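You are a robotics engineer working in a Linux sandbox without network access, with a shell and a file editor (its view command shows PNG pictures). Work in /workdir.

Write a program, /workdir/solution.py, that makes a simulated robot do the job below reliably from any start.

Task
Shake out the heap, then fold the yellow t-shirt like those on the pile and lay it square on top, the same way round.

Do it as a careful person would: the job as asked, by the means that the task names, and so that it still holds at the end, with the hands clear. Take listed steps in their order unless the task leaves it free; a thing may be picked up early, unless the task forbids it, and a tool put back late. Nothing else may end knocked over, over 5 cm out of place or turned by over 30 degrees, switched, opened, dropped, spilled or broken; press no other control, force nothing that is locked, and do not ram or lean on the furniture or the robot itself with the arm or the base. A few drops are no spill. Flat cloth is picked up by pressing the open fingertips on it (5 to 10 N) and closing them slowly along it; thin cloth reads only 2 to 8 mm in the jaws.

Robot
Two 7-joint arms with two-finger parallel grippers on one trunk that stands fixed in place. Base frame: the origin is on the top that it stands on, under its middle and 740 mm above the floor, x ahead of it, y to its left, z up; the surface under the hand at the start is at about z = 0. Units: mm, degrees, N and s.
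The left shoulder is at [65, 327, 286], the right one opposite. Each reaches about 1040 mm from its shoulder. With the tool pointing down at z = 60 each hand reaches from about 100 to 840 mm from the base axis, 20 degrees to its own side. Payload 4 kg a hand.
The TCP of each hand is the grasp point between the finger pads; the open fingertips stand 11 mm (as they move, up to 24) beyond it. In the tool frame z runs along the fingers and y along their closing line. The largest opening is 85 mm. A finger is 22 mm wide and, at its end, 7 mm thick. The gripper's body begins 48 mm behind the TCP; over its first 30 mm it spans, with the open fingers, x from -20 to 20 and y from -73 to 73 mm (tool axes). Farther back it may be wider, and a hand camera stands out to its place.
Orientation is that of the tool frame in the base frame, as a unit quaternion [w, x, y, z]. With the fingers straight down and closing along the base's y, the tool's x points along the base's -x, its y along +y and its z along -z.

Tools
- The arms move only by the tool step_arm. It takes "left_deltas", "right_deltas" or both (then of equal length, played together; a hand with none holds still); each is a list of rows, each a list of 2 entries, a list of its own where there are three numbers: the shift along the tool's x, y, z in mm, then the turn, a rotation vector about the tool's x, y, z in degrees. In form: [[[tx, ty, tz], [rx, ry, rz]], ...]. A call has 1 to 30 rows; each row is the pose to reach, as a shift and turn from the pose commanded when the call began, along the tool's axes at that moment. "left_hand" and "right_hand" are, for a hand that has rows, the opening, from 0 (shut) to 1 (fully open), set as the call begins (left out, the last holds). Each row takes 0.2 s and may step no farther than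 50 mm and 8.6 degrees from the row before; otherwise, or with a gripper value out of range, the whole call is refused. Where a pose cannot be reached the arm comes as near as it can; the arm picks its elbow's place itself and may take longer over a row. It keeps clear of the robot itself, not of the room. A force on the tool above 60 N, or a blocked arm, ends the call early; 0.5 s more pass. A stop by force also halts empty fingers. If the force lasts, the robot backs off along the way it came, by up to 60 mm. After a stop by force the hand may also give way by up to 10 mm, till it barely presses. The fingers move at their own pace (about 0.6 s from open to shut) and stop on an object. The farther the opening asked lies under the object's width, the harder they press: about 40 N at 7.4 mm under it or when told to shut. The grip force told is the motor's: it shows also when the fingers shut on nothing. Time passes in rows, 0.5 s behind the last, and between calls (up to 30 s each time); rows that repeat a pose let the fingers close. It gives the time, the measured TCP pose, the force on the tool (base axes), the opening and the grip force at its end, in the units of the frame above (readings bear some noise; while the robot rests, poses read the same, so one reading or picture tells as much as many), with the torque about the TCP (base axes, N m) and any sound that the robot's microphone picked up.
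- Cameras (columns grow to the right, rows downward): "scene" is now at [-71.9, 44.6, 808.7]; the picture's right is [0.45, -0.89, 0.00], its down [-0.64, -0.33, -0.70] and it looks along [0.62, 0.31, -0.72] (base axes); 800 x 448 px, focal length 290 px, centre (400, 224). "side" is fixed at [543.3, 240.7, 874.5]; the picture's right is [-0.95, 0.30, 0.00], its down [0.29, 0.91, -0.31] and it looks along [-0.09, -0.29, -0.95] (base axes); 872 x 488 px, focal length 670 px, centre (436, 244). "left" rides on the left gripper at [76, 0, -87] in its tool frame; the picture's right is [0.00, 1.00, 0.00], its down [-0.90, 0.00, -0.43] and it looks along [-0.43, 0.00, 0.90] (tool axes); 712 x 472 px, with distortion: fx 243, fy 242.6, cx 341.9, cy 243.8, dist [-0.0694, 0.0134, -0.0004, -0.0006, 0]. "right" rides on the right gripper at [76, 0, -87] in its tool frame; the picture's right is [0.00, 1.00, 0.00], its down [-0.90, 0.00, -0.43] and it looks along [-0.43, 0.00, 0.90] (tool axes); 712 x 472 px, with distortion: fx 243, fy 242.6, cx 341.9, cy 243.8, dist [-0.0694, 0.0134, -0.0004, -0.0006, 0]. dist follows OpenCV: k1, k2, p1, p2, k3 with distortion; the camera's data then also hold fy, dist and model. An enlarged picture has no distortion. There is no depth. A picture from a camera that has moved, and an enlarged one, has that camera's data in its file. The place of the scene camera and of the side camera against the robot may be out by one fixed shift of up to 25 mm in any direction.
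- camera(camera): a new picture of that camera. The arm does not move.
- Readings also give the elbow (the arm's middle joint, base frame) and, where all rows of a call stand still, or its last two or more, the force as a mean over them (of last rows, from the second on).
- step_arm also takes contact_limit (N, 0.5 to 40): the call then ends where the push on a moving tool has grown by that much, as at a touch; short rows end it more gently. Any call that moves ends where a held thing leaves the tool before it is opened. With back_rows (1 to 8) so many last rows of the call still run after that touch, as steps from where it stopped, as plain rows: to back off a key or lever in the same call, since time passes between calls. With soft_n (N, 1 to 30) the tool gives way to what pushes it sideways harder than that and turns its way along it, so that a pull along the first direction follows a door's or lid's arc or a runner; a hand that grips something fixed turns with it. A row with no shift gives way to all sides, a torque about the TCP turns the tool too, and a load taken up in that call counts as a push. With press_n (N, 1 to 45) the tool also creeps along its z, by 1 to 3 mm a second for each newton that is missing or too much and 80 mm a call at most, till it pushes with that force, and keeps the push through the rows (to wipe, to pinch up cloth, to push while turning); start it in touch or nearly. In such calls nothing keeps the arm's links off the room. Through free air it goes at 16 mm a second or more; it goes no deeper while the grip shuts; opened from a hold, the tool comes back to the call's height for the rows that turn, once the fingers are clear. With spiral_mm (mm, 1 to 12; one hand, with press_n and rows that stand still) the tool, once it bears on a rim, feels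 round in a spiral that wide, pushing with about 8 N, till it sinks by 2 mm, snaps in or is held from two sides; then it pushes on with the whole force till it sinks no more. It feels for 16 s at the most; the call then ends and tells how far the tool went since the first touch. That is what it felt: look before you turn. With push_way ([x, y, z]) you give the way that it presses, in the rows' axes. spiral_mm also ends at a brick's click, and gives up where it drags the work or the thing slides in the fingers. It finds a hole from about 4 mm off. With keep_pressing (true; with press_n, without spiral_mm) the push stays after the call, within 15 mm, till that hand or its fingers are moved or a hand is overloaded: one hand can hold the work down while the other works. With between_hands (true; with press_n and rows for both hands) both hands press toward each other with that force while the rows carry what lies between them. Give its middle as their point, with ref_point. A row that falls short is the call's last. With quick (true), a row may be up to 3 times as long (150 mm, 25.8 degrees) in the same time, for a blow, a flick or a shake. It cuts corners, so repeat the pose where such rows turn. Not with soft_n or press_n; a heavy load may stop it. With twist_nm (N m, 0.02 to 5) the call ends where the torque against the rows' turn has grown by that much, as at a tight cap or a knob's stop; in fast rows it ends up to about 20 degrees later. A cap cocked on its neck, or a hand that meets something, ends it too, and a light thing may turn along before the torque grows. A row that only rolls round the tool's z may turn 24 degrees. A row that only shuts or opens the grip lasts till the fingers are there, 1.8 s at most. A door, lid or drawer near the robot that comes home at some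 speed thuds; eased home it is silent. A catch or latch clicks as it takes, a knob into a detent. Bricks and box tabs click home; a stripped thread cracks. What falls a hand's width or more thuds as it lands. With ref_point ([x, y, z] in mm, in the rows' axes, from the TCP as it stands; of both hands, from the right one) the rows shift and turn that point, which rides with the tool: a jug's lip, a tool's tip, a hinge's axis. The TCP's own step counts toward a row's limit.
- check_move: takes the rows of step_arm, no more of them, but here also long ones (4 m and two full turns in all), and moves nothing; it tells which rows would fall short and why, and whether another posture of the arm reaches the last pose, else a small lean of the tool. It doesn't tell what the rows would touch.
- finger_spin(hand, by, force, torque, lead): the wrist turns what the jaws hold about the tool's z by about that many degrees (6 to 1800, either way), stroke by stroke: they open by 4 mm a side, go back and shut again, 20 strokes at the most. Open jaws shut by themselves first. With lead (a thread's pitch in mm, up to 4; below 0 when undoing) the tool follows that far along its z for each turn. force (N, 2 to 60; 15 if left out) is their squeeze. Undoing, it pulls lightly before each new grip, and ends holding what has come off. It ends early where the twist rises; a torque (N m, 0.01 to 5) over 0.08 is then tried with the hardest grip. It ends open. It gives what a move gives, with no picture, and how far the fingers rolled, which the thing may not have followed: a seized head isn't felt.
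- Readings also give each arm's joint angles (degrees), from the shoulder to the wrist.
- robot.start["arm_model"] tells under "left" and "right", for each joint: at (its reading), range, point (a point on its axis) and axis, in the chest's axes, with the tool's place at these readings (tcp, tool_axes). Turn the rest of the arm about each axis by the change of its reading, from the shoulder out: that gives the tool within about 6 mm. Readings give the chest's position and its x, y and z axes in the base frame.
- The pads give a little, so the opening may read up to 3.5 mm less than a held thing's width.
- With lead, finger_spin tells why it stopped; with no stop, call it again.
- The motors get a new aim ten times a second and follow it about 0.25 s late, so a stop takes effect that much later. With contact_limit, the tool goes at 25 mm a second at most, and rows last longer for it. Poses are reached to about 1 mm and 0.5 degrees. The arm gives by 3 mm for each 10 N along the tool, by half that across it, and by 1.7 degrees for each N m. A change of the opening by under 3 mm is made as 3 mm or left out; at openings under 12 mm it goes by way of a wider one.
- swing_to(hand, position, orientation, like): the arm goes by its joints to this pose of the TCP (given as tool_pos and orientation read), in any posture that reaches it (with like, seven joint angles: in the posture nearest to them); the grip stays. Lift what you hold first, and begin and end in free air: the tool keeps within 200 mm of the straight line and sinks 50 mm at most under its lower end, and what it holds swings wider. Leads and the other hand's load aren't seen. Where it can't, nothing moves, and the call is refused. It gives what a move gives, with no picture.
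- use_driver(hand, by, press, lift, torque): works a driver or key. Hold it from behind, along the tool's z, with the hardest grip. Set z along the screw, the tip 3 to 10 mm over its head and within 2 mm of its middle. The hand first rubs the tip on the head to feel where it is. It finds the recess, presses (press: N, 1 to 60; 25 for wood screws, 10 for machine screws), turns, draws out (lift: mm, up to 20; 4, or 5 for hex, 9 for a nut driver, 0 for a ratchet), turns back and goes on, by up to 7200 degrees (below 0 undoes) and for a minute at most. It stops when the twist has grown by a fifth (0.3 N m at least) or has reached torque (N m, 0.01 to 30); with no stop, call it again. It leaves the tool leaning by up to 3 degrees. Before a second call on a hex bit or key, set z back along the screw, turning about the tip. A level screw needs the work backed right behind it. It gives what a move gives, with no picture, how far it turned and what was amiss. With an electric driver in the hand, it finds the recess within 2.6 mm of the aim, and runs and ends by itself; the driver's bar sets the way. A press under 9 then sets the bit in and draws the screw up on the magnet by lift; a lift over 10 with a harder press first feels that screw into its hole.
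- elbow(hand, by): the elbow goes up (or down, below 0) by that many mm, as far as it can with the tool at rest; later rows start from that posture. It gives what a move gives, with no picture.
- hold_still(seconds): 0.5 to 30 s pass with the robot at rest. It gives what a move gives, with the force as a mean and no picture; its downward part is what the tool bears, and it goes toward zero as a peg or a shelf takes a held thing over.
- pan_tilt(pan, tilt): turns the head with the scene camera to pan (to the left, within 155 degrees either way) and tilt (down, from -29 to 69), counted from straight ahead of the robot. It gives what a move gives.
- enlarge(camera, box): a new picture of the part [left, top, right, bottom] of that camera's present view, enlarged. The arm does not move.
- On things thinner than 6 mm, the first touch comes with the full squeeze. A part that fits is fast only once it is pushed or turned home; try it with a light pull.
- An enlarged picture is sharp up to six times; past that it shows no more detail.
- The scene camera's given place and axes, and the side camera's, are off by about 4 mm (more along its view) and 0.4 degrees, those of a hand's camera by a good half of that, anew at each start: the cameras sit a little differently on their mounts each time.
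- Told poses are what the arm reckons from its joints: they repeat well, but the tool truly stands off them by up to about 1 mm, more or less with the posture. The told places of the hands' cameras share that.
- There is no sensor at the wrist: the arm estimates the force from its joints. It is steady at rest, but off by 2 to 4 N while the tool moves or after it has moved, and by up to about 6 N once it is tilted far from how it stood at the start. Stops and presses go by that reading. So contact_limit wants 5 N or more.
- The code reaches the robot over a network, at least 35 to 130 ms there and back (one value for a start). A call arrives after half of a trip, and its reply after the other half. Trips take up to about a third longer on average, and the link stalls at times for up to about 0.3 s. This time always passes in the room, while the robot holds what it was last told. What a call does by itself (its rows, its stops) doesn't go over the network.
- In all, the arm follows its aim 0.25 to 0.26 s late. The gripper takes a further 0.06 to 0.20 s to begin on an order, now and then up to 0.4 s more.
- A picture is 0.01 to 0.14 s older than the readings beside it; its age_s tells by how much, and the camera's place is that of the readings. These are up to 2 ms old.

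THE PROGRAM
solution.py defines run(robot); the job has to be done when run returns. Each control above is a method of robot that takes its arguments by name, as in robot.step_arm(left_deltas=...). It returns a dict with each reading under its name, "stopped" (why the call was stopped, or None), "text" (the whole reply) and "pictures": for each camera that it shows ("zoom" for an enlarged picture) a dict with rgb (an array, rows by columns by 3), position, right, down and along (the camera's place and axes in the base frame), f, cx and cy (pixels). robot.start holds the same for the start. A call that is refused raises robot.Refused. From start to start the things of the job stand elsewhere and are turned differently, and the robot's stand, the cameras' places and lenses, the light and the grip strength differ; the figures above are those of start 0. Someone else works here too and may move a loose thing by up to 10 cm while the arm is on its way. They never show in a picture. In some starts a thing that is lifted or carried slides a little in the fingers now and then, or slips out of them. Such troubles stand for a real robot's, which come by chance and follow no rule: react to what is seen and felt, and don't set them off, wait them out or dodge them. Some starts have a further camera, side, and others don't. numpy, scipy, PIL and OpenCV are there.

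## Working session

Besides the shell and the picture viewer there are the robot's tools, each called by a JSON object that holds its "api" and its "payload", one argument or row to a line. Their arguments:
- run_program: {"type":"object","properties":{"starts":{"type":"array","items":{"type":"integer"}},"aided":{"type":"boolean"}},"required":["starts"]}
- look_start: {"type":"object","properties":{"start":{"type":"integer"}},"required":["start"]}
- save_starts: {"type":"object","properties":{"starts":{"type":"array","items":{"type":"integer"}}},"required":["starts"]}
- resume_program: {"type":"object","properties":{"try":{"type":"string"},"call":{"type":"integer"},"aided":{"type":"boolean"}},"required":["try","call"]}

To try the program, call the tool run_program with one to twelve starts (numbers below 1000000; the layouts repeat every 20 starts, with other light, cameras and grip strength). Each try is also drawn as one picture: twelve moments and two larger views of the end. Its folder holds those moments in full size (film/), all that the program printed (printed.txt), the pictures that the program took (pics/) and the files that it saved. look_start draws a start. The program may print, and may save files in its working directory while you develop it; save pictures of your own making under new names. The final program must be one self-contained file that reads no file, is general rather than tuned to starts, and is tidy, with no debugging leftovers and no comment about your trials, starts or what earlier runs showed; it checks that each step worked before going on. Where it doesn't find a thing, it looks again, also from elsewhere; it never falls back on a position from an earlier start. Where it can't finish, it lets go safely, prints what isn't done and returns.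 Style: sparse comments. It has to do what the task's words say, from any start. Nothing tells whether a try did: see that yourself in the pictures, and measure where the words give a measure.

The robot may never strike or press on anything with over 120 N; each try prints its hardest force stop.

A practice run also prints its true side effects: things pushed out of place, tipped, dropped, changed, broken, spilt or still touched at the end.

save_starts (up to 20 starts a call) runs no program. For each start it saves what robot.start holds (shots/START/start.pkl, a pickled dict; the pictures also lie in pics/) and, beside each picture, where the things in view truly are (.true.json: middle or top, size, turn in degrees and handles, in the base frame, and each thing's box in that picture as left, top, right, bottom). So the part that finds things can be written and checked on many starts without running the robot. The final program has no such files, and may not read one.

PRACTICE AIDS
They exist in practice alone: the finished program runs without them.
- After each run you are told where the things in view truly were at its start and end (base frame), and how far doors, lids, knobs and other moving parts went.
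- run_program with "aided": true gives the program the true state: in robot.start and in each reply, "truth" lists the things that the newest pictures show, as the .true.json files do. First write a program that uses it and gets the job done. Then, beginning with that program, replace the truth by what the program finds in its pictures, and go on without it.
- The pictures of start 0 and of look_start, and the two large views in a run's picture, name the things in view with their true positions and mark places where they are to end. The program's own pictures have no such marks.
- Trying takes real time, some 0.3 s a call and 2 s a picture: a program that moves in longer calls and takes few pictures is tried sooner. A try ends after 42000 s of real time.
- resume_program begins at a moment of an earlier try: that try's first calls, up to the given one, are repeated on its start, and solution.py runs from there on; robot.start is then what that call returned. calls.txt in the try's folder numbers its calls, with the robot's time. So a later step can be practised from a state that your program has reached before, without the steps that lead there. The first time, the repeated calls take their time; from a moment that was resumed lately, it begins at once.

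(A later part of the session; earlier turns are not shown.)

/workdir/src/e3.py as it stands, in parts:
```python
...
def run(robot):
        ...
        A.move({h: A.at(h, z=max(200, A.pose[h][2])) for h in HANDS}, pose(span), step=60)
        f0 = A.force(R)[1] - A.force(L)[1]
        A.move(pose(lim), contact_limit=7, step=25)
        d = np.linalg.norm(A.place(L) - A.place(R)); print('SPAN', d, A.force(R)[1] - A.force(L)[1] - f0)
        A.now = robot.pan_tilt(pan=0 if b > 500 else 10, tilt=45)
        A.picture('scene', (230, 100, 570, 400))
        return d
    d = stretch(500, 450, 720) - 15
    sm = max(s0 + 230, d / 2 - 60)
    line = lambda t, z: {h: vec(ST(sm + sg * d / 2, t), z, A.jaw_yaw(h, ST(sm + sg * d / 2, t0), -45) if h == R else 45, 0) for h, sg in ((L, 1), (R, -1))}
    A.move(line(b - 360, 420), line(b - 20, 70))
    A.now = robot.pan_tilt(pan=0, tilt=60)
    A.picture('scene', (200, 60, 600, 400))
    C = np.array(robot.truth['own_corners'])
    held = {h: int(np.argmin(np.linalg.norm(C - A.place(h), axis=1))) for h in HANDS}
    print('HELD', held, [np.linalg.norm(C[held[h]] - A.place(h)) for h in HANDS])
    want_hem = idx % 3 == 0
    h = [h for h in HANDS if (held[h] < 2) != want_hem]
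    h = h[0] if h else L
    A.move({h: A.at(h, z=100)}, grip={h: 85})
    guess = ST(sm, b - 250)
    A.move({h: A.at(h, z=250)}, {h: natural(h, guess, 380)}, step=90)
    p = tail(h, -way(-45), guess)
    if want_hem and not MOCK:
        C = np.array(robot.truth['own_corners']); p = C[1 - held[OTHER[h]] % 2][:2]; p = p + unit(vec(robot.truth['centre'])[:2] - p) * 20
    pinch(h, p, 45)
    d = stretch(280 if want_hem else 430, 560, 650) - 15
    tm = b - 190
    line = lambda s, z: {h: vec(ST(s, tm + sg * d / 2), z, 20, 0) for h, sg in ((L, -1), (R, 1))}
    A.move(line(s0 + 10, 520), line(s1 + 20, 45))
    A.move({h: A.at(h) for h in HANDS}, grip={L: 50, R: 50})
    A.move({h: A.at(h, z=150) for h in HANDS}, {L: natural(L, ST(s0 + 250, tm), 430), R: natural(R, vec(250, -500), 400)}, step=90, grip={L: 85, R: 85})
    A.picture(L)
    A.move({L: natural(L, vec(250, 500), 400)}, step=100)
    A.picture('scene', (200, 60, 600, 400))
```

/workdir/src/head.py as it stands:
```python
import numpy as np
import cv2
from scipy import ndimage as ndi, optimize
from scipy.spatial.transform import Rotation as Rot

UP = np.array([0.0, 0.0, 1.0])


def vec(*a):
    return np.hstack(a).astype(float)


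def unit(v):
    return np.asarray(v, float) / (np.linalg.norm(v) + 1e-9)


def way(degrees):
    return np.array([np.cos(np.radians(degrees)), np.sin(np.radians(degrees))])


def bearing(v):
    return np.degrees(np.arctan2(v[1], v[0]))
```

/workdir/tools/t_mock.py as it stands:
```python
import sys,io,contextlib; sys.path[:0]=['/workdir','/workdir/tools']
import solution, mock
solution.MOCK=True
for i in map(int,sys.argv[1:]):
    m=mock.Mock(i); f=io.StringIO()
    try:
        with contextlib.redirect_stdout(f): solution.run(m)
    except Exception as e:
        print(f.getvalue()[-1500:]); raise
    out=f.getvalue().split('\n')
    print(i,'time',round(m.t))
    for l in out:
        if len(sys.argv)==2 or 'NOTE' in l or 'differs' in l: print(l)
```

```bash
cd /workdir; sed -i 's/A.move(line(s0 + 10, 520), line(s1 + 20, 45))/A.move(line(140, 500), line(600, 45))/; s/tm = b - 190$/tm = max(b - 190, d \/ 2 - 60)/' src/e3.py; cat src/head.py src/devlog.py src/vision.py src/motion.py src/e3.py > solution.py; python3 tools/t_mock.py 0 1 2 3 7 9 10 11 12 13 15 18 | cut -c1-250
```

```text
0 time 69
1 time 68
2 time 64
  #35 [0] t=40.8  21 L[494. 473. 423.] F[0. 0. 0.] w4.0 q[-15.  20.   6.  60.  -2. 100. -20.] R[ 46. -48. 423.] F[0. 0. 0.] w4.0 q[ 58.  -4. -31.  88.  -2.  95. -49.]  NOTE ['row 8 close: arms 282 mast 9']
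  #38 [0] t=43.0  8 L[494. 473. 383.] F[0. 0. 0.] w85.0 q[-15.  20.   5.  68.  -2.  92. -21.]  NOTE ['row 0 close: arms 281 mast 9']
  #39 [0] t=43.7  7 L[494. 473. 316.] F[0. 0. 0.] w85.0 q[-16.  20.   4.  80.  -1.  80. -21.]  NOTE ['row 0 close: arms 283 mast 9']
  #41 [0] t=44.5 pinch 6 L[468. 419. 282.] F[0. 0. 0.] w60.00000000000001 q[-13.  16.  -1.  92.   0.  72. -14.]  NOTE ['row 0 close: arms 276 mast 9']
  #42 [0] t=45.2 pinch 7 L[468. 419. 240.] F[0. 0. 0.] w60.00000000000001 q[-13.  19.  -1.  97.   0.  64. -14.]  NOTE ['row 0 close: arms 278 mast 9']
  #43 [0] t=45.9 pinch 2 L[468. 419. 240.] F[0. 0. 0.] w60.00000000000001 q[-13.  19.  -0.  97.   0.  64. -14.]  NOTE ['row 0 close: arms 278 mast 9']
  #44 [0] t=46.6 pinch 1 L[468. 419. 240.] F[0. 0. 0.] w4.0 q[-13.  19.  -0.  97.   0.  64. -14.]  NOTE ['row 0 close: arms 278 mast 9']
  #45 [0] t=47.3 stretch 8 L[468. 419. 240.] F[0. 0. 0.] w4.0 q[-13.  18.  -0.  97.   0.  64. -14.] R[ 46. -48. 423.] F[0. 0. 0.] w4.0 q[ 61.  -4. -28.  88.  -2.  95. -49.]  NOTE ['row 0 close: arms 278 mast 9']
3 time 65
  #35 [0] t=40.5  21 L[511. 468. 420.] F[0. 0. 0.] w4.0 q[-14.  23.   6.  57.  -2. 100. -26.] R[ 12. -30. 420.] F[0. 0. 0.] w4.0 q[ 63.  -0. -35.  86.  -0.  94. -53.]  NOTE ['row 9 close: arms 264 mast -27']
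  #38 [0] t=42.7  7 R[ 12. -30. 374.] F[0. 0. 0.] w85.0 q[ 66.  -0. -32.  94.  -0.  86. -53.]  NOTE ['row 0 close: arms 258 mast -38']
  #39 [0] t=43.4  7 R[ 12. -30. 312.] F[0. 0. 0.] w85.0 q[ 70.   1. -29. 105.   0.  74. -54.]  NOTE ['row 0 close: arms 249 mast -50']
  #41 [0] t=44.3 pinch 6 R[ 67.  -1. 278.] F[0. 0. 0.] w40.0 q[ 68.   6. -22. 106.   2.  68. -32.]  NOTE ['row 0 close: arms 205 mast 1']
  #42 [0] t=45.0 pinch 7 R[ 67.  -1. 238.] F[0. 0. 0.] w40.0 q[ 71.   9. -20. 112.   3.  60. -32.]  NOTE ['row 0 close: arms 204 mast -4']
  #43 [0] t=45.7 pinch 2 R[ 67.  -2. 238.] F[0. 0. 0.] w40.0 q[ 73.   8. -18. 112.   3.  60. -32.]  NOTE ['row 0 close: arms 205 mast -4']
  #44 [0] t=46.4 pinch 1 R[ 67.  -2. 238.] F[0. 0. 0.] w4.0 q[ 74.   8. -16. 112.   3.  60. -32.]  NOTE ['row 0 close: arms 205 mast 5']
  #45 [0] t=47.1 stretch 9 L[511. 468. 420.] F[0. 0. 0.] w4.0 q[-14.  23.   6.  57.  -2. 100. -26.] R[ 67.  -2. 238.] F[0. 0. 0.] w4.0 q[ 76.   8. -14. 112.   2.  60. -31.]  NOTE ['row 0 close: arms 205 mast 5']
7 time 64
  #35 [0] t=40.6  21 L[535. 444. 420.] F[0. 0. 0.] w4.0 q[-11.  25.   6.  53.  -3. 102. -29.] R[ 36. -54. 420.] F[0. 0. 0.] w4.0 q[ 57.  -5. -33.  90.  -3.  94. -45.]  NOTE ['row 9 close: arms 284 mast 2']
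  #38 [0] t=42.8  7 L[535. 444. 374.] F[0. 0. 0.] w85.0 q[-11.  24.   5.  63.  -2.  93. -30.]  NOTE ['row 0 close: arms 283 mast 2']
  #39 [0] t=43.5  8 L[535. 444. 312.] F[0. 0. 0.] w85.0 q[-11.  25.   4.  74.  -2.  82. -30.]  NOTE ['row 0 close: arms 284 mast 2']
  #41 [0] t=44.2 pinch 6 L[506. 390. 278.] F[0. 0. 0.] w40.0 q[ -8.  21.  -0.  86.   0.  73. -22.]  NOTE ['row 0 close: arms 277 mast 2']
  #42 [0] t=44.9 pinch 7 L[506. 390. 238.] F[0. 0. 0.] w40.0 q[ -8.  23.  -0.  91.   0.  66. -22.]  NOTE ['row 0 close: arms 278 mast 2']
  #43 [0] t=45.6 pinch 2 L[506. 390. 238.] F[0. 0. 0.] w40.0 q[ -8.  23.  -0.  91.   0.  66. -22.]  NOTE ['row 0 close: arms 278 mast 2']
  #44 [0] t=46.3 pinch 1 L[506. 390. 238.] F[0. 0. 0.] w4.0 q[ -8.  23.  -0.  91.   0.  66. -22.]  NOTE ['row 0 close: arms 278 mast 2']
  #45 [0] t=47.0 stretch 8 L[506. 390. 238.] F[0. 0. 0.] w4.0 q[ -8.  23.  -0.  91.   0.  66. -22.] R[ 36. -54. 420.] F[0. 0. 0.] w4.0 q[ 60.  -5. -30.  90.  -2.  94. -46.]  NOTE ['row 0 close: arms 278 mast 2']
9 time 64
  #35 [0] t=41.0  22 L[492. 476. 423.] F[0. 0. 0.] w4.0 q[-15.  20.   6.  60.  -2. 100. -20.] R[ 39. -42. 423.] F[0. 0. 0.] w4.0 q[ 59.  -3. -32.  88.  -2.  95. -50.]  NOTE ['row 9 close: arms 277 mast 1']
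  #38 [0] t=43.2  8 L[492. 476. 382.] F[0. 0. 0.] w85.0 q[-16.  20.   5.  69.  -2.  92. -21.]  NOTE ['row 0 close: arms 276 mast 1']
  #39 [0] t=43.9  7 L[492. 476. 316.] F[0. 0. 0.] w85.0 q[-16.  20.   4.  80.  -2.  80. -21.]  NOTE ['row 0 close: arms 277 mast 1']
  #41 [0] t=44.6 pinch 6 L[465. 422. 282.] F[0. 0. 0.] w40.0 q[-13.  16.  -0.  92.   0.  72. -14.]  NOTE ['row 0 close: arms 271 mast 1']
  #42 [0] t=45.3 pinch 7 L[465. 422. 240.] F[0. 0. 0.] w40.0 q[-13.  18.  -0.  97.   0.  64. -14.]  NOTE ['row 0 close: arms 272 mast 1']
  #43 [0] t=46.0 pinch 2 L[465. 422. 240.] F[0. 0. 0.] w40.0 q[-13.  18.  -0.  97.   0.  64. -14.]  NOTE ['row 0 close: arms 272 mast 1']
  #44 [0] t=46.7 pinch 1 L[465. 422. 240.] F[0. 0. 0.] w4.0 q[-13.  18.  -0.  97.   0.  64. -14.]  NOTE ['row 0 close: arms 272 mast 1']
  #45 [0] t=47.4 stretch 8 L[465. 422. 240.] F[0. 0. 0.] w4.0 q[-13.  18.  -0.  97.   0.  64. -14.] R[ 39. -42. 423.] F[0. 0. 0.] w4.0 q[ 62.  -3. -29.  88.  -2.  95. -50.]  NOTE ['row 0 close: arms 272 mast 1']
10 time 69
11 time 64
  #35 [0] t=40.6  21 L[538. 441. 420.] F[0. 0. 0.] w4.0 q[-10.  26.   6.  53.  -3. 102. -30.] R[ 40. -57. 420.] F[0. 0. 0.] w4.0 q[ 56.  -6. -33.  90.  -3.  95. -44.]  NOTE ['row 9 close: arms 287 mast 7']
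  #38 [0] t=42.8  7 L[538. 441. 374.] F[0. 0. 0.] w85.0 q[-10.  25.   5.  62.  -2.  93. -30.]  NOTE ['row 0 close: arms 286 mast 7']
  #39 [0] t=43.5  8 L[538. 441. 312.] F[0. 0. 0.] w85.0 q[-11.  25.   4.  73.  -2.  82. -30.]  NOTE ['row 0 close: arms 287 mast 7']
  #41 [0] t=44.2 pinch 6 L[510. 386. 278.] F[0. 0. 0.] w40.0 q[ -8.  21.  -0.  86.   0.  73. -23.]  NOTE ['row 0 close: arms 280 mast 7']
  #42 [0] t=44.9 pinch 7 L[510. 386. 238.] F[0. 0. 0.] w40.0 q[ -8.  23.  -0.  90.   0.  66. -23.]  NOTE ['row 0 close: arms 282 mast 7']
  #43 [0] t=45.6 pinch 2 L[510. 387. 238.] F[0. 0. 0.] w40.0 q[ -8.  23.  -0.  90.   0.  66. -23.]  NOTE ['row 0 close: arms 282 mast 7']
  #44 [0] t=46.3 pinch 1 L[510. 386. 238.] F[0. 0. 0.] w4.0 q[ -8.  23.  -0.  90.   0.  66. -23.]  NOTE ['row 0 close: arms 282 mast 7']
  #45 [0] t=47.0 stretch 8 L[509. 387. 238.] F[0. 0. 0.] w4.0 q[ -8.  23.  -0.  90.   0.  66. -23.] R[ 40. -57. 420.] F[0. 0. 0.] w4.0 q[ 59.  -6. -30.  90.  -3.  95. -44.]  NOTE ['row 0 close: arms 281 mast 7']
12 time 69
13 time 69
15 time 68
18 time 66
  #35 [0] t=40.4  21 L[495. 473. 423.] F[0. 0. 0.] w4.0 q[-14.  20.   6.  60.  -2. 100. -20.] R[ 46. -48. 422.] F[0. 0. 0.] w4.0 q[ 56.  -4. -32.  88.  -2.  95. -48.]  NOTE ['row 8 close: arms 281 mast 9']
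  #38 [0] t=42.6  8 R[ 46. -48. 382.] F[0. 0. 0.] w85.0 q[ 60.  -4. -30.  96.  -2.  88. -49.]  NOTE ['row 0 close: arms 277 mast -15']
  #39 [0] t=43.3  7 R[ 46. -48. 316.] F[0. 0. 0.] w85.0 q[ 63.  -2. -28. 107.  -1.  75. -50.]  NOTE ['row 0 close: arms 271 mast -23']
```

```bash
cd /workdir; sed -i 's/A.move(line(b - 360, 420), line(b - 20, 70))/A.move(line(max(b - 360, 130), 400), line(max(b - 360, 130) + 330, 70))/; s/sm = max(s0 + 230, d \/ 2 - 60)/sm = max(s0 + 230, d \/ 2 - 20)/' src/e3.py; cat src/head.py src/devlog.py src/vision.py src/motion.py src/e3.py > solution.py; python3 tools/t_mock.py 0 1 2 3 7 9 10 11 12 13 15 18 | cut -c1-250
```

```text
0 time 68
1 time 68
2 time 66
  #39 [0] t=47.7  8 R[334. 146. 380.] F[0. 0. 0.] w85.0 q[ 57.  35.  -8.  44.   5. 101.  -2.]  NOTE ['row 7 close: arms 4 mast 182']
  #41 [0] t=48.4 pinch 5 R[334. 147. 326.] F[0. 0. 0.] w60.00000000000001 q[ 55.  35. -10.  56.   6.  90.  12.]  NOTE ['row 0 close: arms -17 mast 188']
  #42 [0] t=49.1 pinch 8 R[334. 147. 284.] F[0. 0. 0.] w60.00000000000001 q[56. 35. -9. 62.  5. 83. 12.]  NOTE ['row 0 close: arms -14 mast 187']
  #43 [0] t=49.8 pinch 2 R[334. 147. 284.] F[0. 0. 0.] w60.00000000000001 q[56. 35. -8. 63.  5. 83. 12.]  NOTE ['row 0 close: arms -14 mast 185']
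  #44 [0] t=50.5 pinch 1 R[334. 147. 284.] F[0. 0. 0.] w4.0 q[56. 35. -7. 63.  4. 83. 12.]  NOTE ['row 0 close: arms -14 mast 184']
  #45 [0] t=51.2 stretch 13 L[815. 164. 113.] F[0. 0. 0.] w4.0 q[ 13.  66.   2.  31.  -2.  69. -57.] R[334. 147. 284.] F[0. 0. 0.] w4.0 q[57. 35. -6. 63.  4. 83. 13.]  NOTE ['row 0 close: arms -4 mast 182']
  #46 [0] t=51.9 stretch 27 L[800. 174. 130.] F[0. 0. 0.] w4.0 q[ 12.  63.   1.  36.  -1.  68. -55.] R[336. 133. 294.] F[0. 0. 0.] w4.0 q[56. 33. -5. 64.  3. 83. 11.]  NOTE ['row 0 close: arms 8 mast 185']
3 time 69
7 time 67
  #41 [0] t=47.9 pinch 5 R[364. 117. 326.] F[0. 0. 0.] w40.0 q[51. 33. -9. 58.  5. 89. 13.]  NOTE ['row 0 close: arms -2 mast 202']
  #42 [0] t=48.6 pinch 8 R[364. 117. 284.] F[0. 0. 0.] w40.0 q[51. 34. -8. 65.  5. 82. 13.]  NOTE ['row 0 close: arms 9 mast 201']
  #43 [0] t=49.3 pinch 2 R[363. 117. 284.] F[0. 0. 0.] w40.0 q[52. 33. -7. 65.  4. 82. 13.]  NOTE ['row 0 close: arms 9 mast 199']
  #44 [0] t=50.0 pinch 1 R[363. 117. 284.] F[0. 0. 0.] w4.0 q[52. 33. -6. 65.  4. 82. 13.]  NOTE ['row 0 close: arms 9 mast 198']
9 time 69
10 time 69
11 time 69
  #41 [0] t=47.9 pinch 5 R[367. 114. 326.] F[0. 0. 0.] w40.0 q[51. 33. -9. 59.  5. 89. 13.]  NOTE ['row 0 close: arms 2 mast 203']
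12 time 68
13 time 69
15 time 68
18 time 69
```

{"api": "run_program", "payload": {
  "starts": [0,1,2,3,7,9,10,11,12,13,15,18],
  "aided": true
}}

```text
start 0: the program ran to its end; ended at 94 s after 54 calls; force stops 0; side effects: none; picture: runs/004_start0/film.png
truly, at the start (base frame, mm): yellow t-shirt middle [623.0, 85.0, 35.0], its own corners (two of the hem, then the upper outer ends) [[676.0, 146.0, 2.0], [643.0, 75.0, 1.0], [535.0, 133.0, 1.0], [717.0, 88.0, 3.0]], the middle of its top edge [525.0, 44.0, 2.0], 18% lying open; folded yellow t-shirt middle [329.0, 371.0, 31.0], turned 59.0 degrees; folded yellow t-shirt middle [322.0, 368.0, 10.0], turned 57.0 degrees
truly, at the end (base frame, mm): yellow t-shirt middle [643.0, 75.0, 7.0], its own corners (two of the hem, then the upper outer ends) [[553.0, 305.0, 14.0], [708.0, 25.0, 18.0], [700.0, -73.0, -2.0], [400.0, 103.0, 1.0]], the middle of its top edge [582.0, -103.0, 2.0], 58% lying open; folded yellow t-shirt middle [329.0, 371.0, 31.0], turned 59.0 degrees; folded yellow t-shirt middle [322.0, 368.0, 10.0], turned 57.0 degrees
[[387, -51, 11], [309, -333, 1], [269, -227, 1], [679, -120, -129]] [500, -73, 2] 0.43 69.0
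tail [380. -61.] [391. -80.]
  #41 [2257] t=69.8 _run_code/pinch 4 L[396. -69. 112.] F[-1.  1. -1.] w60.5 q[ 44.  40. -10.  86.   8.  54. -11.]  
  #42 [2338] t=71.0 _run_code/pinch 3 L[395. -70.  22.] F[-2. -0.  1.] w60.5 q[ 44.  49.  -9.  90.   9.  42. -13.]  
  #43 [2400] t=72.0 _run_code/pinch 2 L[396. -70.  20.] F[-2. -1.  6.] w60.8 q[ 45.  49.  -9.  91.  10.  41. -12.]  
  #44 [2500] t=73.4 _run_code/pinch 1 L[396. -72.  26.] F[-2. -2. 14.] w5.5 q[ 45.  48.  -9.  90.  10.  42. -12.]  
  #45 [2714] t=77.0 _run_code/stretch 11 L[399. 136. 553.] F[-0.  1. -1.] w4.0 q[ 30.   6.   0.  56.   1. 105. -30.] R[ 398. -140.  560.] F[-0.  1. -1.] w4.0 q[ 25.   6.  -5.  55.   1. 106. -30.]  
  #46 [2806] t=79.2 _run_code/stretch 8 L[399. 162. 559.] F[-1. -2.  0.] w4.0 q[ 27.   4.   2.  57.  -0. 105. -26.] R[ 400. -163.  560.] F[-0.  6. -2.] w4.0 q[ 22.   4.  -4.  57.   0. 105. -26.] STOP stopped in row 2 (left hand): the force on the tool changed by as much as was asked; the commanded pose now lies on the row's line, as far along as the tool got NOTE ["stopped in row 2 (left hand): the force on the tool changed by as much as was asked; the commanded pose now lies on the row's line, as far along as the tool got"]
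SPAN 325.40110632878924 7.500000000000001
  #47 [2857] t=80.5 _run_code/stretch pan_tilt  
  #48 enlarge scene truth [[379, 169, 553], [414, -114, 428], [434, -193, 344], [480, 133, 218]] [449, -112, 222] 0.14 567.0
  #49 [3020] t=85.4 _run_module_as_main/_run_code 21 L[561. 290.  46.] F[-2. -2.  1.] w4.0 q[  4.  44.   0.  94.  -1.  42. -24.] R[778.  70.  45.] F[-3.  4.  0.] w4.0 q[29. 73. -0. 30.  0. 55. -9.]  
  #50 [3049] t=86.7 _run_module_as_main/_run_code 1 L[558. 293.  45.] F[-0. -1.  0.] w50.0 q[  5.  44.   1.  95.  -0.  42. -24.] R[778.  69.  44.] F[-1.  2. -0.] w50.5 q[29. 74. -0. 30.  0. 55. -9.]  
  #51 [3083] t=91.0 _run_module_as_main/_run_code 12 L[436. -52. 430.] F[-1.  0. -2.] w84.8 q[ 39.  33. -17.  40.  10. 106.  -5.] R[ 250. -501.  398.] F[0. 2. 0.] w85.2 q[ -8. -10.  27.  98.   4.  91.  -7.]  
  #52 camera left truth [[553, 305, 14], [708, 25, 18], [700, -73, -2], [400, 103, 1]] [582, -103, 2] 0.58 50.0
  #53 [3091] t=94.0 _run_module_as_main/_run_code 6 L[252. 500. 399.] F[-2. -2.  0.] w84.8 q[ -9. -10.  26.  97.   4.  92.  -7.]  
  #54 enlarge scene truth [[553, 305, 14], [708, 25, 18], [700, -73, -2], [400, 103, 1]] [582, -103, 2] 0.58 50.0

start 1: the program ran to its end; ended at 92 s after 54 calls; force stops 0; side effects: tee pile was pushed out of place; picture: runs/004_start1/film.png
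truly, at the start (base frame, mm): yellow t-shirt middle [666.0, 207.0, 35.0], its own corners (two of the hem, then the upper outer ends) [[702.0, 279.0, 2.0], [688.0, 202.0, 1.0], [568.0, 231.0, 1.0], [757.0, 233.0, 3.0]], the middle of its top edge [581.0, 143.0, 2.0], 17% lying open; folded yellow t-shirt middle [354.0, 420.0, 31.0], turned 50.0 degrees; folded yellow t-shirt middle [348.0, 419.0, 10.0], turned 48.0 degrees
truly, at the end (base frame, mm): yellow t-shirt middle [626.0, 165.0, 5.0], its own corners (two of the hem, then the upper outer ends) [[381.0, 116.0, 2.0], [460.0, 366.0, 6.0], [683.0, 310.0, 9.0], [645.0, -29.0, -56.0]], the middle of its top edge [820.0, 105.0, -4.0], 64% lying open; folded yellow t-shirt middle [334.0, 438.0, 31.0], turned 56.0 degrees; folded yellow t-shirt middle [287.0, 445.0, 10.0], turned 61.0 degrees
 93, 2], [388, -275, 40], [423, -36, 1]] [400, -268, 62] 0.4 69.0
tail [495.  92.] [509.  75.]
  #41 [2169] t=69.3 _run_code/pinch 4 L[507.  75. 112.] F[-1. -3. -2.] w40.0 q[ 37.  39.  13.  89. -10.  53.  24.]  
  #42 [2225] t=70.5 _run_code/pinch 3 L[509.  75.  25.] F[ 0. -3.  2.] w40.0 q[ 36.  47.  10.  92. -12.  42.  25.]  
  #43 [2280] t=71.5 _run_code/pinch 2 L[509.  74.  25.] F[-0. -2.  3.] w40.0 q[ 36.  48.  10.  92. -12.  42.  25.]  
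  #44 [2357] t=72.9 _run_code/pinch 1 L[510.  74.  26.] F[-0. -3.  8.] w11.2 q[ 36.  47.  10.  92. -11.  41.  25.]  
  #45 [2497] t=75.7 _run_code/stretch 11 L[401. 310. 556.] F[ -2. -10.   1.] w3.5 q[ 29.  -1.  25.  62.   1. 106.  -3.] R[ 399. -110.  560.] F[-1.  6. -3.] w6.4 q[ 24.   8. -11.  52.   2. 106. -33.]  
  #46 [2568] t=77.1 _run_code/stretch 5 L[400. 314. 558.] F[ -1. -13.   0.] w1.9 q[ 28.  -2.  25.  62.   0. 106.  -2.] R[ 397. -114.  560.] F[-2.  8. -2.] w6.7 q[ 24.   7. -11.  53.   1. 105. -32.] STOP stopped in row 1 (right hand): the force on the tool changed by as much as was asked; the commanded pose now lies on the row's line, as far along as the tool got NOTE ["stopped in row 1 (right hand): the force on the tool changed by as much as was asked; the commanded pose now lies on the row's line, as far along as the tool got"]
SPAN 428.815683015442 4.899999999999999
  #47 [2622] t=78.4 _run_code/stretch pan_tilt  
  #48 enlarge scene truth [[407, 232, 246], [399, 308, 509], [392, -110, 527], [416, -90, 279]] [401, -115, 551] 0.18 560.0
  #49 [2942] t=84.0 _run_module_as_main/_run_code 24 L[486. 377.  49.] F[  7. -13.   1.] w1.9 q[ -0.  37.   8. 110. -10.  32.  -5.] R[776.  64.  46.] F[-9.  9. -1.] w7.2 q[ 28.  73.  -4.  31.   4.  55. -10.]  
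  #50 [3013] t=86.1 _run_module_as_main/_run_code 1 L[474. 373.  41.] F[-1. -4.  3.] w49.9 q[  1.  38.   9. 111.  -9.  32.  -6.] R[782.  64.  45.] F[-3.  0. -1.] w49.9 q[ 28.  73.  -3.  32.   5.  53. -11.]  
  #51 [3037] t=90.2 _run_module_as_main/_run_code 12 L[460.  52. 429.] F[-1. -2. -1.] w85.1 q[ 31.  26.  -7.  51.   3. 104.  -2.] R[ 248. -496.  403.] F[-1.  0. -0.] w84.8 q[ -7. -11.  26.  98.   5.  92.  -9.]  
  #52 camera left truth [[381, 116, 2], [460, 366, 6], [683, 310, 9], [645, -29, -56]] [820, 105, -4] 0.64 41.0
  #53 [3044] t=92.1 _run_module_as_main/_run_code 5 L[249. 500. 400.] F[-2. -2. -1.] w85.1 q[ -6. -10.  29.  98.   4.  92.  -7.]  
  #54 enlarge scene truth [[381, 116, 2], [460, 366, 6], [683, 310, 9], [645, -29, -56]] [820, 105, -4] 0.64 41.0

start 2: the program ran to its end; ended at 97 s after 54 calls; force stops 0; side effects: gift tee on the floor; picture: runs/004_start2/film.png
truly, at the start (base frame, mm): yellow t-shirt middle [638.0, 301.0, 35.0], its own corners (two of the hem, then the upper outer ends) [[707.0, 343.0, 2.0], [654.0, 284.0, 1.0], [568.0, 373.0, 1.0], [729.0, 275.0, 3.0]], the middle of its top edge [532.0, 291.0, 2.0], 17% lying open; folded yellow t-shirt middle [350.0, 575.0, 31.0], turned 35.0 degrees; folded yellow t-shirt middle [354.0, 580.0, 10.0], turned 33.0 degrees
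truly, at the end (base frame, mm): yellow t-shirt middle [723.0, 146.0, -710.0], its own corners (two of the hem, then the upper outer ends) [[736.0, 123.0, -738.0], [713.0, 238.0, -738.0], [740.0, 60.0, -739.0], [761.0, 73.0, -734.0]], the middle of its top edge [739.0, 93.0, -691.0], 15% lying open; folded yellow t-shirt middle [344.0, 590.0, 31.0], turned 34.0 degrees; folded yellow t-shirt middle [352.0, 585.0, 10.0], turned 33.0 degrees
3. 148. 380.] F[ 1. -0. -1.] w84.8 q[63.  1. 30. 92. -0. 86.  1.]  
  #40 camera left truth [[233, -103, 9], [174, -197, 7], [259, -276, 6], [247, -274, 1]] [301, -337, 36] 0.26 74.0
tail [144. -23.] [157. -40.]
  #41 [2309] t=72.7 _run_code/pinch 5 L[157. -42. 111.] F[-0.  1.  1.] w59.9 q[ 85.  26.  14. 115. -10.  40. -20.]  
  #42 [2380] t=73.9 _run_code/pinch 3 L[158. -42.  25.] F[1. 1. 6.] w60.8 q[ 82.  37.  10. 119. -15.  25. -16.]  
  #43 [2433] t=74.8 _run_code/pinch 2 L[158. -41.  24.] F[1. 0. 8.] w60.8 q[ 82.  37.  10. 119. -15.  24. -16.]  
  #44 [2534] t=76.4 _run_code/pinch 1 L[157. -42.  29.] F[-1. -1. 18.] w18.8 q[ 82.  37.  10. 119. -15.  25. -16.]  
  #45 [2751] t=79.5 _run_code/stretch 13 L[397. 295. 560.] F[ -0. -25.   0.] w12.0 q[ 62.  -3.  51.  63.   5. 106.  -7.] R[ 397. -104.  561.] F[-0. 27. -1.] w3.6 q[ 24.   8. -10.  52.   0. 105. -32.]  
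  #46 [2807] t=80.6 _run_code/stretch 6 L[398. 322. 561.] F[0. 0. 1.] w0.0 q[ 61.  -4.  52.  63.   6. 106.  -6.] R[ 400. -128.  561.] F[-0.  0. -2.] w3.1 q[ 24.   7.  -9.  53.   2. 106. -32.] STOP stopped in row 1 (left hand): the held thing left the tool; the commanded pose is now the measured one NOTE ['stopped in row 1 (left hand): the held thing left the tool; the commanded pose is now the measured one']
SPAN 449.90494551627233 -51.099999999999994
  #47 [2850] t=81.8 _run_code/stretch pan_tilt  
  #48 enlarge scene truth [[405, -212, 104], [382, -144, 56], [417, -210, 262], [445, -182, 349]] [406, -129, 520] 0.07 561.0
  #49 [3052] t=88.4 _run_module_as_main/_run_code 24 L[406. 441.  45.] F[1. 0. 1.] w0.0 q[  2.  35.  28. 122. -32.  30.  30.] R[712. 135.  45.] F[-1. -0. -1.] w3.1 q[ 34.  72.  -6.  32.   7.  58. -17.]  
  #50 [3097] t=90.5 _run_module_as_main/_run_code 1 L[406. 443.  45.] F[ 1. -0.  0.] w49.6 q[  2.  35.  28. 122. -32.  30.  30.] R[714. 135.  46.] F[-2.  0.  0.] w50.1 q[ 34.  73.  -6.  31.   6.  58. -18.]  
  #51 [3126] t=94.7 _run_module_as_main/_run_code 12 L[391. 119. 429.] F[-0.  1.  1.] w85.1 q[49. 11. 22. 72. -4. 98.  4.] R[ 252. -500.  402.] F[-1. -0. -1.] w85.1 q[-10. -10.  25.  97.   4.  92.  -7.]  
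  #52 camera left truth [[736, 123, -738], [713, 238, -738], [740, 60, -739], [761, 73, -734]] [739, 93, -691] 0.15 -639.0
  #53 [3133] t=97.1 _run_module_as_main/_run_code 5 L[251. 499. 400.] F[0. 0. 1.] w85.1 q[ 26. -17.  48.  98.  13.  93. -21.]  
  #54 enlarge scene truth [[736, 123, -738], [713, 238, -738], [740, 60, -739], [761, 73, -734]] [739, 93, -691] 0.15 -639.0

start 3: the program ran to its end; ended at 101 s after 54 calls; force stops 1, the hardest at 114 N; side effects: gift tee on the floor; picture: runs/004_start3/film.png
truly, at the start (base frame, mm): yellow t-shirt middle [537.0, 203.0, 35.0], its own corners (two of the hem, then the upper outer ends) [[590.0, 264.0, 2.0], [558.0, 193.0, 1.0], [449.0, 251.0, 1.0], [632.0, 206.0, 3.0]], the middle of its top edge [439.0, 162.0, 2.0], 17% lying open; folded yellow t-shirt middle [267.0, 421.0, 31.0], turned 27.0 degrees; folded yellow t-shirt middle [267.0, 422.0, 10.0], turned 25.0 degrees
truly, at the end (base frame, mm): yellow t-shirt middle [854.0, -15.0, -710.0], its own corners (two of the hem, then the upper outer ends) [[823.0, 33.0, -738.0], [858.0, 16.0, -735.0], [938.0, -59.0, -694.0], [893.0, 0.0, -739.0]], the middle of its top edge [898.0, -105.0, -734.0], 17% lying open; folded yellow t-shirt middle [267.0, 421.0, 31.0], turned 27.0 degrees; folded yellow t-shirt middle [267.0, 422.0, 10.0], turned 25.0 degrees
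 48.0 mm and 1.0 degrees)']
  #42 [2169] t=69.7 _run_code/pinch 5 L[ 406. -150.   59.] F[ 2.  4. 41.] w40.0 q[ 47.  48. -12.  83.  14.  42. -23.]  
  #43 [2209] t=70.7 _run_code/pinch 2 L[ 404. -147.   69.] F[ 0.  2. 31.] w40.0 q[ 47.  48. -13.  81.  13.  46. -22.]  
  #44 [2268] t=71.9 _run_code/pinch 1 L[ 404. -148.   72.] F[ 0.  3. 25.] w0.0 q[ 47.  48. -12.  81.  14.  46. -22.]  
  #45 [2462] t=75.7 _run_code/stretch 12 L[423. 208. 567.] F[ 1. -2.  0.] w0.0 q[ 20.  10.  -2.  47.   5. 114. -19.] R[373. -58. 581.] F[ 1. -0. -2.] w4.0 q[ 28.   7. -17.  51.   4. 103. -42.]  
  #46 [2952] t=85.7 _run_code/stretch 10 L[400. 426. 560.] F[ 0. -2. -0.] w0.0 q[ -2.   1.  15.  60.  -0. 106.  16.] R[ 400. -225.  559.] F[ 1.  1. -1.] w4.0 q[ 11.   1.  -6.  60.  -0. 105. -17.]  
SPAN 651.700959029523 0.9999999999999998
  #47 [2996] t=87.0 _run_code/stretch pan_tilt  
  #48 enlarge scene truth [[441, -192, 85], [440, -209, 267], [393, -231, 511], [471, -234, 88]] [448, -283, 303] 0.09 548.0
  #49 [3152] t=92.9 _run_module_as_main/_run_code 25 L[369. 450.  65.] F[-1. -1.  1.] w6.0 q[-15.  28.   8. 126. -10.  27.  11.] R[822.   2.  70.] F[ 1. -0.  5.] w4.0 q[23. 72. -2. 29.  2. 56. -4.] STOP stopped in row 25 (left hand): the force on the tool passed its limit at 114 N (the readings are from after the stop); the commanded pose is now the measured one NOTE ['stops so far: 1, the hardest at 114 N', 'stopped in row 25 (left hand): the force on the tool passed its limit at 114 N (the readings are from after the stop); the commanded pose is now the measured one']
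  #50 [3179] t=94.1 _run_module_as_main/_run_code 1 L[369. 450.  65.] F[-2. -2.  0.] w50.4 q[-14.  28.   9. 126.  -9.  27.  11.] R[818.  -0.  60.] F[-1.  0.  0.] w50.4 q[23. 72. -2. 32.  2. 54. -5.]  NOTE ['stops so far: 1, the hardest at 114 N']
  #51 [3205] t=98.1 _run_module_as_main/_run_code 11 L[437.  74. 430.] F[ 2. -1. -0.] w85.2 q[ 27.  21. -12.  58.   4. 101.  -3.] R[ 250. -502.  398.] F[0. 0. 0.] w85.2 q[-10. -10.  26.  98.   4.  91.  -6.]  NOTE ['stops so far: 1, the hardest at 114 N']
  #52 camera left truth [[823, 33, -738], [858, 16, -735], [938, -59, -694], [893, 0, -739]] [898, -105, -734] 0.17 -633.0
  #53 [3212] t=100.6 _run_module_as_main/_run_code 5 L[252. 498. 400.] F[ 1. -2. -2.] w85.2 q[-10. -10.  24.  98.   4.  92.  -7.]  NOTE ['stops so far: 1, the hardest at 114 N']
  #54 enlarge scene truth [[823, 33, -738], [858, 16, -735], [938, -59, -694], [893, 0, -739]] [898, -105, -734] 0.17 -633.0

start 7: the program ran to its end; ended at 97 s after 54 calls; force stops 1, the hardest at 100 N; side effects: gift tee on the floor; picture: runs/004_start7/film.png
truly, at the start (base frame, mm): yellow t-shirt middle [527.0, 269.0, 35.0], its own corners (two of the hem, then the upper outer ends) [[580.0, 330.0, 2.0], [548.0, 258.0, 1.0], [439.0, 315.0, 1.0], [622.0, 272.0, 3.0]], the middle of its top edge [430.0, 227.0, 2.0], 17% lying open; folded yellow t-shirt middle [282.0, 391.0, 31.0], turned 37.0 degrees; folded yellow t-shirt middle [286.0, 395.0, 10.0], turned 35.0 degrees
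truly, at the end (base frame, mm): yellow t-shirt middle [878.0, 50.0, -709.0], its own corners (two of the hem, then the upper outer ends) [[838.0, -11.0, -738.0], [850.0, 52.0, -722.0], [962.0, 103.0, -729.0], [845.0, 35.0, -739.0]], the middle of its top edge [926.0, 127.0, -732.0], 17% lying open; folded yellow t-shirt middle [283.0, 391.0, 31.0], turned 36.0 degrees; folded yellow t-shirt middle [287.0, 395.0, 10.0], turned 35.0 degrees
 137.   17.   35. -101.]  
  #42 [1893] t=70.6 _run_code/pinch 3 L[-72. 151.  26.] F[-0. -1.  6.] w40.0 q[ 110.   35.  -22.  137.   31.   24. -114.]  
  #43 [1917] t=71.6 _run_code/pinch 2 L[-72. 150.  26.] F[-1. -2.  6.] w40.0 q[ 110.   35.  -22.  138.   32.   23. -115.]  
  #44 [1947] t=72.8 _run_code/pinch 1 L[-71. 151.  25.] F[-1. -0.  1.] w0.0 q[ 109.   35.  -22.  137.   31.   24. -114.]  
  #45 [2065] t=76.8 _run_code/stretch 14 L[400. 315. 561.] F[-0.  1. -0.] w0.0 q[ 62.  -4.  55.  62.   4. 106.  -5.] R[ 401. -114.  560.] F[ 1. -0.  0.] w3.5 q[ 26.   8.  -9.  52.   2. 106. -33.]  
  #46 [2224] t=81.8 _run_code/stretch 5 L[399. 425. 560.] F[ 0. -1. -0.] w0.0 q[ 59.  -3.  70.  62.   4. 106.  13.] R[ 401. -225.  560.] F[ 0.  0. -1.] w3.5 q[ 15.   2.  -2.  59.  -0. 106. -17.]  
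SPAN 649.9013694400097 2.0
  #47 [2272] t=83.1 _run_code/stretch pan_tilt  
  #48 enlarge scene truth [[387, -260, 30], [419, -199, 202], [422, -232, 526], [403, -214, 62]] [493, -193, 295] 0.09 555.0
  #49 [2508] t=89.5 _run_module_as_main/_run_code 25 L[366. 455.  65.] F[-0.  1.  2.] w6.1 q[  1.  30.  31. 127. -30.  31.  33.] R[823.   6.  78.] F[ 1. -0.  6.] w3.5 q[24. 71.  1. 30. -1. 54. -4.] STOP stopped in row 25 (left hand): the force on the tool passed its limit at 100 N (the readings are from after the stop); the commanded pose is now the measured one NOTE ['stops so far: 1, the hardest at 100 N', 'stopped in row 25 (left hand): the force on the tool passed its limit at 100 N (the readings are from after the stop); the commanded pose is now the measured one']
  #50 [2600] t=91.5 _run_module_as_main/_run_code 1 L[366. 453.  65.] F[-1.  1.  0.] w50.6 q[  0.  30.  31. 127. -30.  31.  33.] R[820.   3.  66.] F[ 1. -0. -0.] w50.6 q[24. 72.  1. 30. -1. 55. -3.]  NOTE ['stops so far: 1, the hardest at 100 N']
  #51 [2674] t=94.9 _run_module_as_main/_run_code 10 L[437.  73. 430.] F[-1.  1.  0.] w85.1 q[ 46.  21.  21.  59.  -8. 102.   6.] R[ 249. -498.  401.] F[1. 1. 1.] w85.1 q[ -5. -11.  29.  98.   5.  92.  -8.]  NOTE ['stops so far: 1, the hardest at 100 N']
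  #52 camera left truth [[838, -11, -738], [850, 52, -722], [962, 103, -729], [845, 35, -739]] [926, 127, -732] 0.17 -643.0
  #53 [2684] t=97.4 _run_module_as_main/_run_code 5 L[251. 500. 400.] F[-1.  1.  0.] w85.1 q[ 26. -17.  48.  98.  13.  93. -20.]  NOTE ['stops so far: 1, the hardest at 100 N']
  #54 enlarge scene truth [[838, -11, -738], [850, 52, -722], [962, 103, -729], [845, 35, -739]] [926, 127, -732] 0.17 -643.0

start 9: the program ran to its end; ended at 105 s after 54 calls; force stops 2, the hardest at 93 N; side effects: gift tee on the floor; picture: runs/004_start9/film.png
truly, at the start (base frame, mm): yellow t-shirt middle [518.0, 326.0, 35.0], its own corners (two of the hem, then the upper outer ends) [[581.0, 378.0, 2.0], [537.0, 313.0, 1.0], [440.0, 389.0, 1.0], [612.0, 314.0, 3.0]], the middle of its top edge [415.0, 303.0, 2.0], 17% lying open; folded yellow t-shirt middle [315.0, 524.0, 31.0], turned 40.0 degrees; folded yellow t-shirt middle [317.0, 527.0, 10.0], turned 39.0 degrees
truly, at the end (base frame, mm): yellow t-shirt middle [821.0, 17.0, -713.0], its own corners (two of the hem, then the upper outer ends) [[780.0, -1.0, -738.0], [760.0, 32.0, -738.0], [799.0, 114.0, -694.0], [801.0, 7.0, -739.0]], the middle of its top edge [893.0, 108.0, -733.0], 21% lying open; folded yellow t-shirt middle [321.0, 522.0, 31.0], turned 40.0 degrees; folded yellow t-shirt middle [321.0, 523.0, 10.0], turned 39.0 degrees
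 384. -150.   91.] F[-0.  1.  4.] w40.3 q[ 58.  42.   3.  88.  -4.  39. -12.]  NOTE ['stops so far: 1, the hardest at 62 N']
  #44 [2243] t=77.8 _run_code/pinch 1 L[ 384. -148.   90.] F[ 1. -1.  3.] w0.0 q[ 58.  42.   3.  89.  -3.  38. -11.]  NOTE ['stops so far: 1, the hardest at 62 N']
  #45 [2405] t=81.8 _run_code/stretch 12 L[399. 238. 560.] F[-1.  0.  1.] w0.0 q[ 33.   0.  19.  60.  -0. 106. -14.] R[401. -46. 563.] F[ 0. -0. -1.] w4.1 q[ 33.  13. -10.  46.   2. 105. -42.]  NOTE ['stops so far: 1, the hardest at 62 N']
  #46 [2704] t=90.0 _run_code/stretch 8 L[400. 425. 560.] F[0. 0. 1.] w0.0 q[ 18.  -0.  34.  61.  -0. 106.  16.] R[ 399. -225.  560.] F[-1. -1. -1.] w4.1 q[ 16.   1.  -1.  59.   0. 106. -17.]  NOTE ['stops so far: 1, the hardest at 62 N']
SPAN 649.800100030771 0.0
  #47 [2752] t=91.2 _run_code/stretch pan_tilt  NOTE ['stops so far: 1, the hardest at 62 N']
  #48 enlarge scene truth [[391, -196, 39], [423, -152, 206], [385, -235, 526], [408, -192, 87]] [513, -194, 324] 0.1 553.0
  #49 [2955] t=97.2 _run_module_as_main/_run_code 25 L[367. 456.  65.] F[ 2. -0.  2.] w0.0 q[ -9.  28.  17. 127. -18.  28.  20.] R[822.  10.  77.] F[-0.  0.  5.] w4.1 q[24. 72.  2. 30. -2. 55. -4.] STOP stopped in row 25 (left hand): the force on the tool passed its limit at 93 N (the readings are from after the stop); the commanded pose is now the measured one NOTE ['stops so far: 2, the hardest at 93 N', 'stopped in row 25 (left hand): the force on the tool passed its limit at 93 N (the readings are from after the stop); the commanded pose is now the measured one']
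  #50 [3005] t=98.7 _run_module_as_main/_run_code 1 L[368. 456.  64.] F[1. 1. 0.] w50.0 q[ -9.  28.  17. 127. -18.  28.  20.] R[818.   7.  62.] F[-0.  0.  1.] w50.0 q[24. 72.  2. 32. -2. 53. -4.]  NOTE ['stops so far: 2, the hardest at 93 N']
  #51 [3038] t=102.6 _run_module_as_main/_run_code 10 L[439.  73. 428.] F[-0. -0.  2.] w84.7 q[ 31.  21.  -5.  58.   2. 101.  -1.] R[ 255. -502.  404.] F[-1. -2. -2.] w84.7 q[-5. -9. 30. 96.  5. 92. -7.]  NOTE ['stops so far: 2, the hardest at 93 N']
  #52 camera left truth [[780, -1, -738], [760, 32, -738], [799, 114, -694], [801, 7, -739]] [893, 108, -733] 0.21 -643.0
  #53 [3046] t=105.2 _run_module_as_main/_run_code 5 L[251. 500. 400.] F[0. 2. 1.] w84.7 q[ -1. -11.  32.  98.   6.  92.  -9.]  NOTE ['stops so far: 2, the hardest at 93 N']
  #54 enlarge scene truth [[780, -1, -738], [760, 32, -738], [799, 114, -694], [801, 7, -739]] [893, 108, -733] 0.21 -643.0

start 10: the program ran to its end; ended at 103 s after 54 calls; force stops 0; side effects: none; picture: runs/004_start10/film.png
truly, at the start (base frame, mm): yellow t-shirt middle [660.0, 170.0, 35.0], its own corners (two of the hem, then the upper outer ends) [[718.0, 226.0, 2.0], [679.0, 158.0, 1.0], [576.0, 225.0, 1.0], [754.0, 165.0, 3.0]], the middle of its top edge [558.0, 138.0, 2.0], 17% lying open; folded yellow t-shirt middle [364.0, 379.0, 31.0], turned 21.0 degrees; folded yellow t-shirt middle [361.0, 377.0, 10.0], turned 20.0 degrees
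truly, at the end (base frame, mm): yellow t-shirt middle [233.0, 249.0, 28.0], its own corners (two of the hem, then the upper outer ends) [[381.0, 430.0, 50.0], [263.0, 295.0, 39.0], [133.0, 137.0, 1.0], [192.0, 167.0, 18.0]], the middle of its top edge [188.0, 159.0, 2.0], 39% lying open; folded yellow t-shirt middle [372.0, 390.0, 31.0], turned 19.0 degrees; folded yellow t-shirt middle [368.0, 387.0, 10.0], turned 18.0 degrees
3, 'right': 3} [np.float64(16.57136083730001), np.float64(552.7490298498949)]
  #38 [2019] t=66.9 _run_module_as_main/_run_code 1 L[756. 105.  99.] F[-2.  3.  1.] w85.1 q[ 23.  68.  24.  31. -23.  78. -56.]  
  #39 [2030] t=70.0 _run_module_as_main/_run_code 8 L[402.  80. 379.] F[-1.  1.  0.] w85.1 q[43. 15. 10. 76. -3. 89.  3.]  
  #40 camera left truth [[590, 405, 13], [369, 307, 44], [415, 349, 43], [789, 68, 4]] [668, 309, 3] 0.43 79.0
tail [504. 398.] [520. 384.]
  #41 [2041] t=72.7 _run_code/pinch 5 L[521. 383. 112.] F[-1.  0.  1.] w60.0 q[  3.  34.  14. 100. -10.  47.  61.]  
  #42 [2081] t=73.9 _run_code/pinch 3 L[521. 382.  26.] F[-0.  0. 11.] w61.2 q[  1.  43.  12. 103. -14.  36.  64.]  
  #43 [2138] t=74.9 _run_code/pinch 2 L[522. 384.  27.] F[ 1. -2. 10.] w61.2 q[  1.  43.  12. 103. -14.  36.  64.]  
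  #44 [2229] t=76.5 _run_code/pinch 1 L[522. 384.  31.] F[-1. -1. 16.] w4.4 q[  1.  42.  12. 104. -14.  34.  64.]  
  #45 [2387] t=79.9 _run_code/stretch 10 L[404. 313. 552.] F[-2. -1.  2.] w3.6 q[ 20.  -0.  17.  62.   0. 106.  -3.] R[ 400. -116.  560.] F[ 1.  1. -2.] w0.0 q[ 27.   7.  -7.  53.   1. 106. -33.]  
  #46 [2580] t=85.8 _run_code/stretch 5 L[398. 425. 562.] F[ 0. -0.  0.] w3.6 q[ 10.  -0.  26.  61.   0. 106.  16.] R[ 400. -225.  560.] F[ 1.  1. -0.] w0.0 q[ 17.   1.  -0.  59.   0. 106. -17.]  
SPAN 649.5047189974835 -0.7
  #47 [2618] t=87.1 _run_code/stretch pan_tilt  
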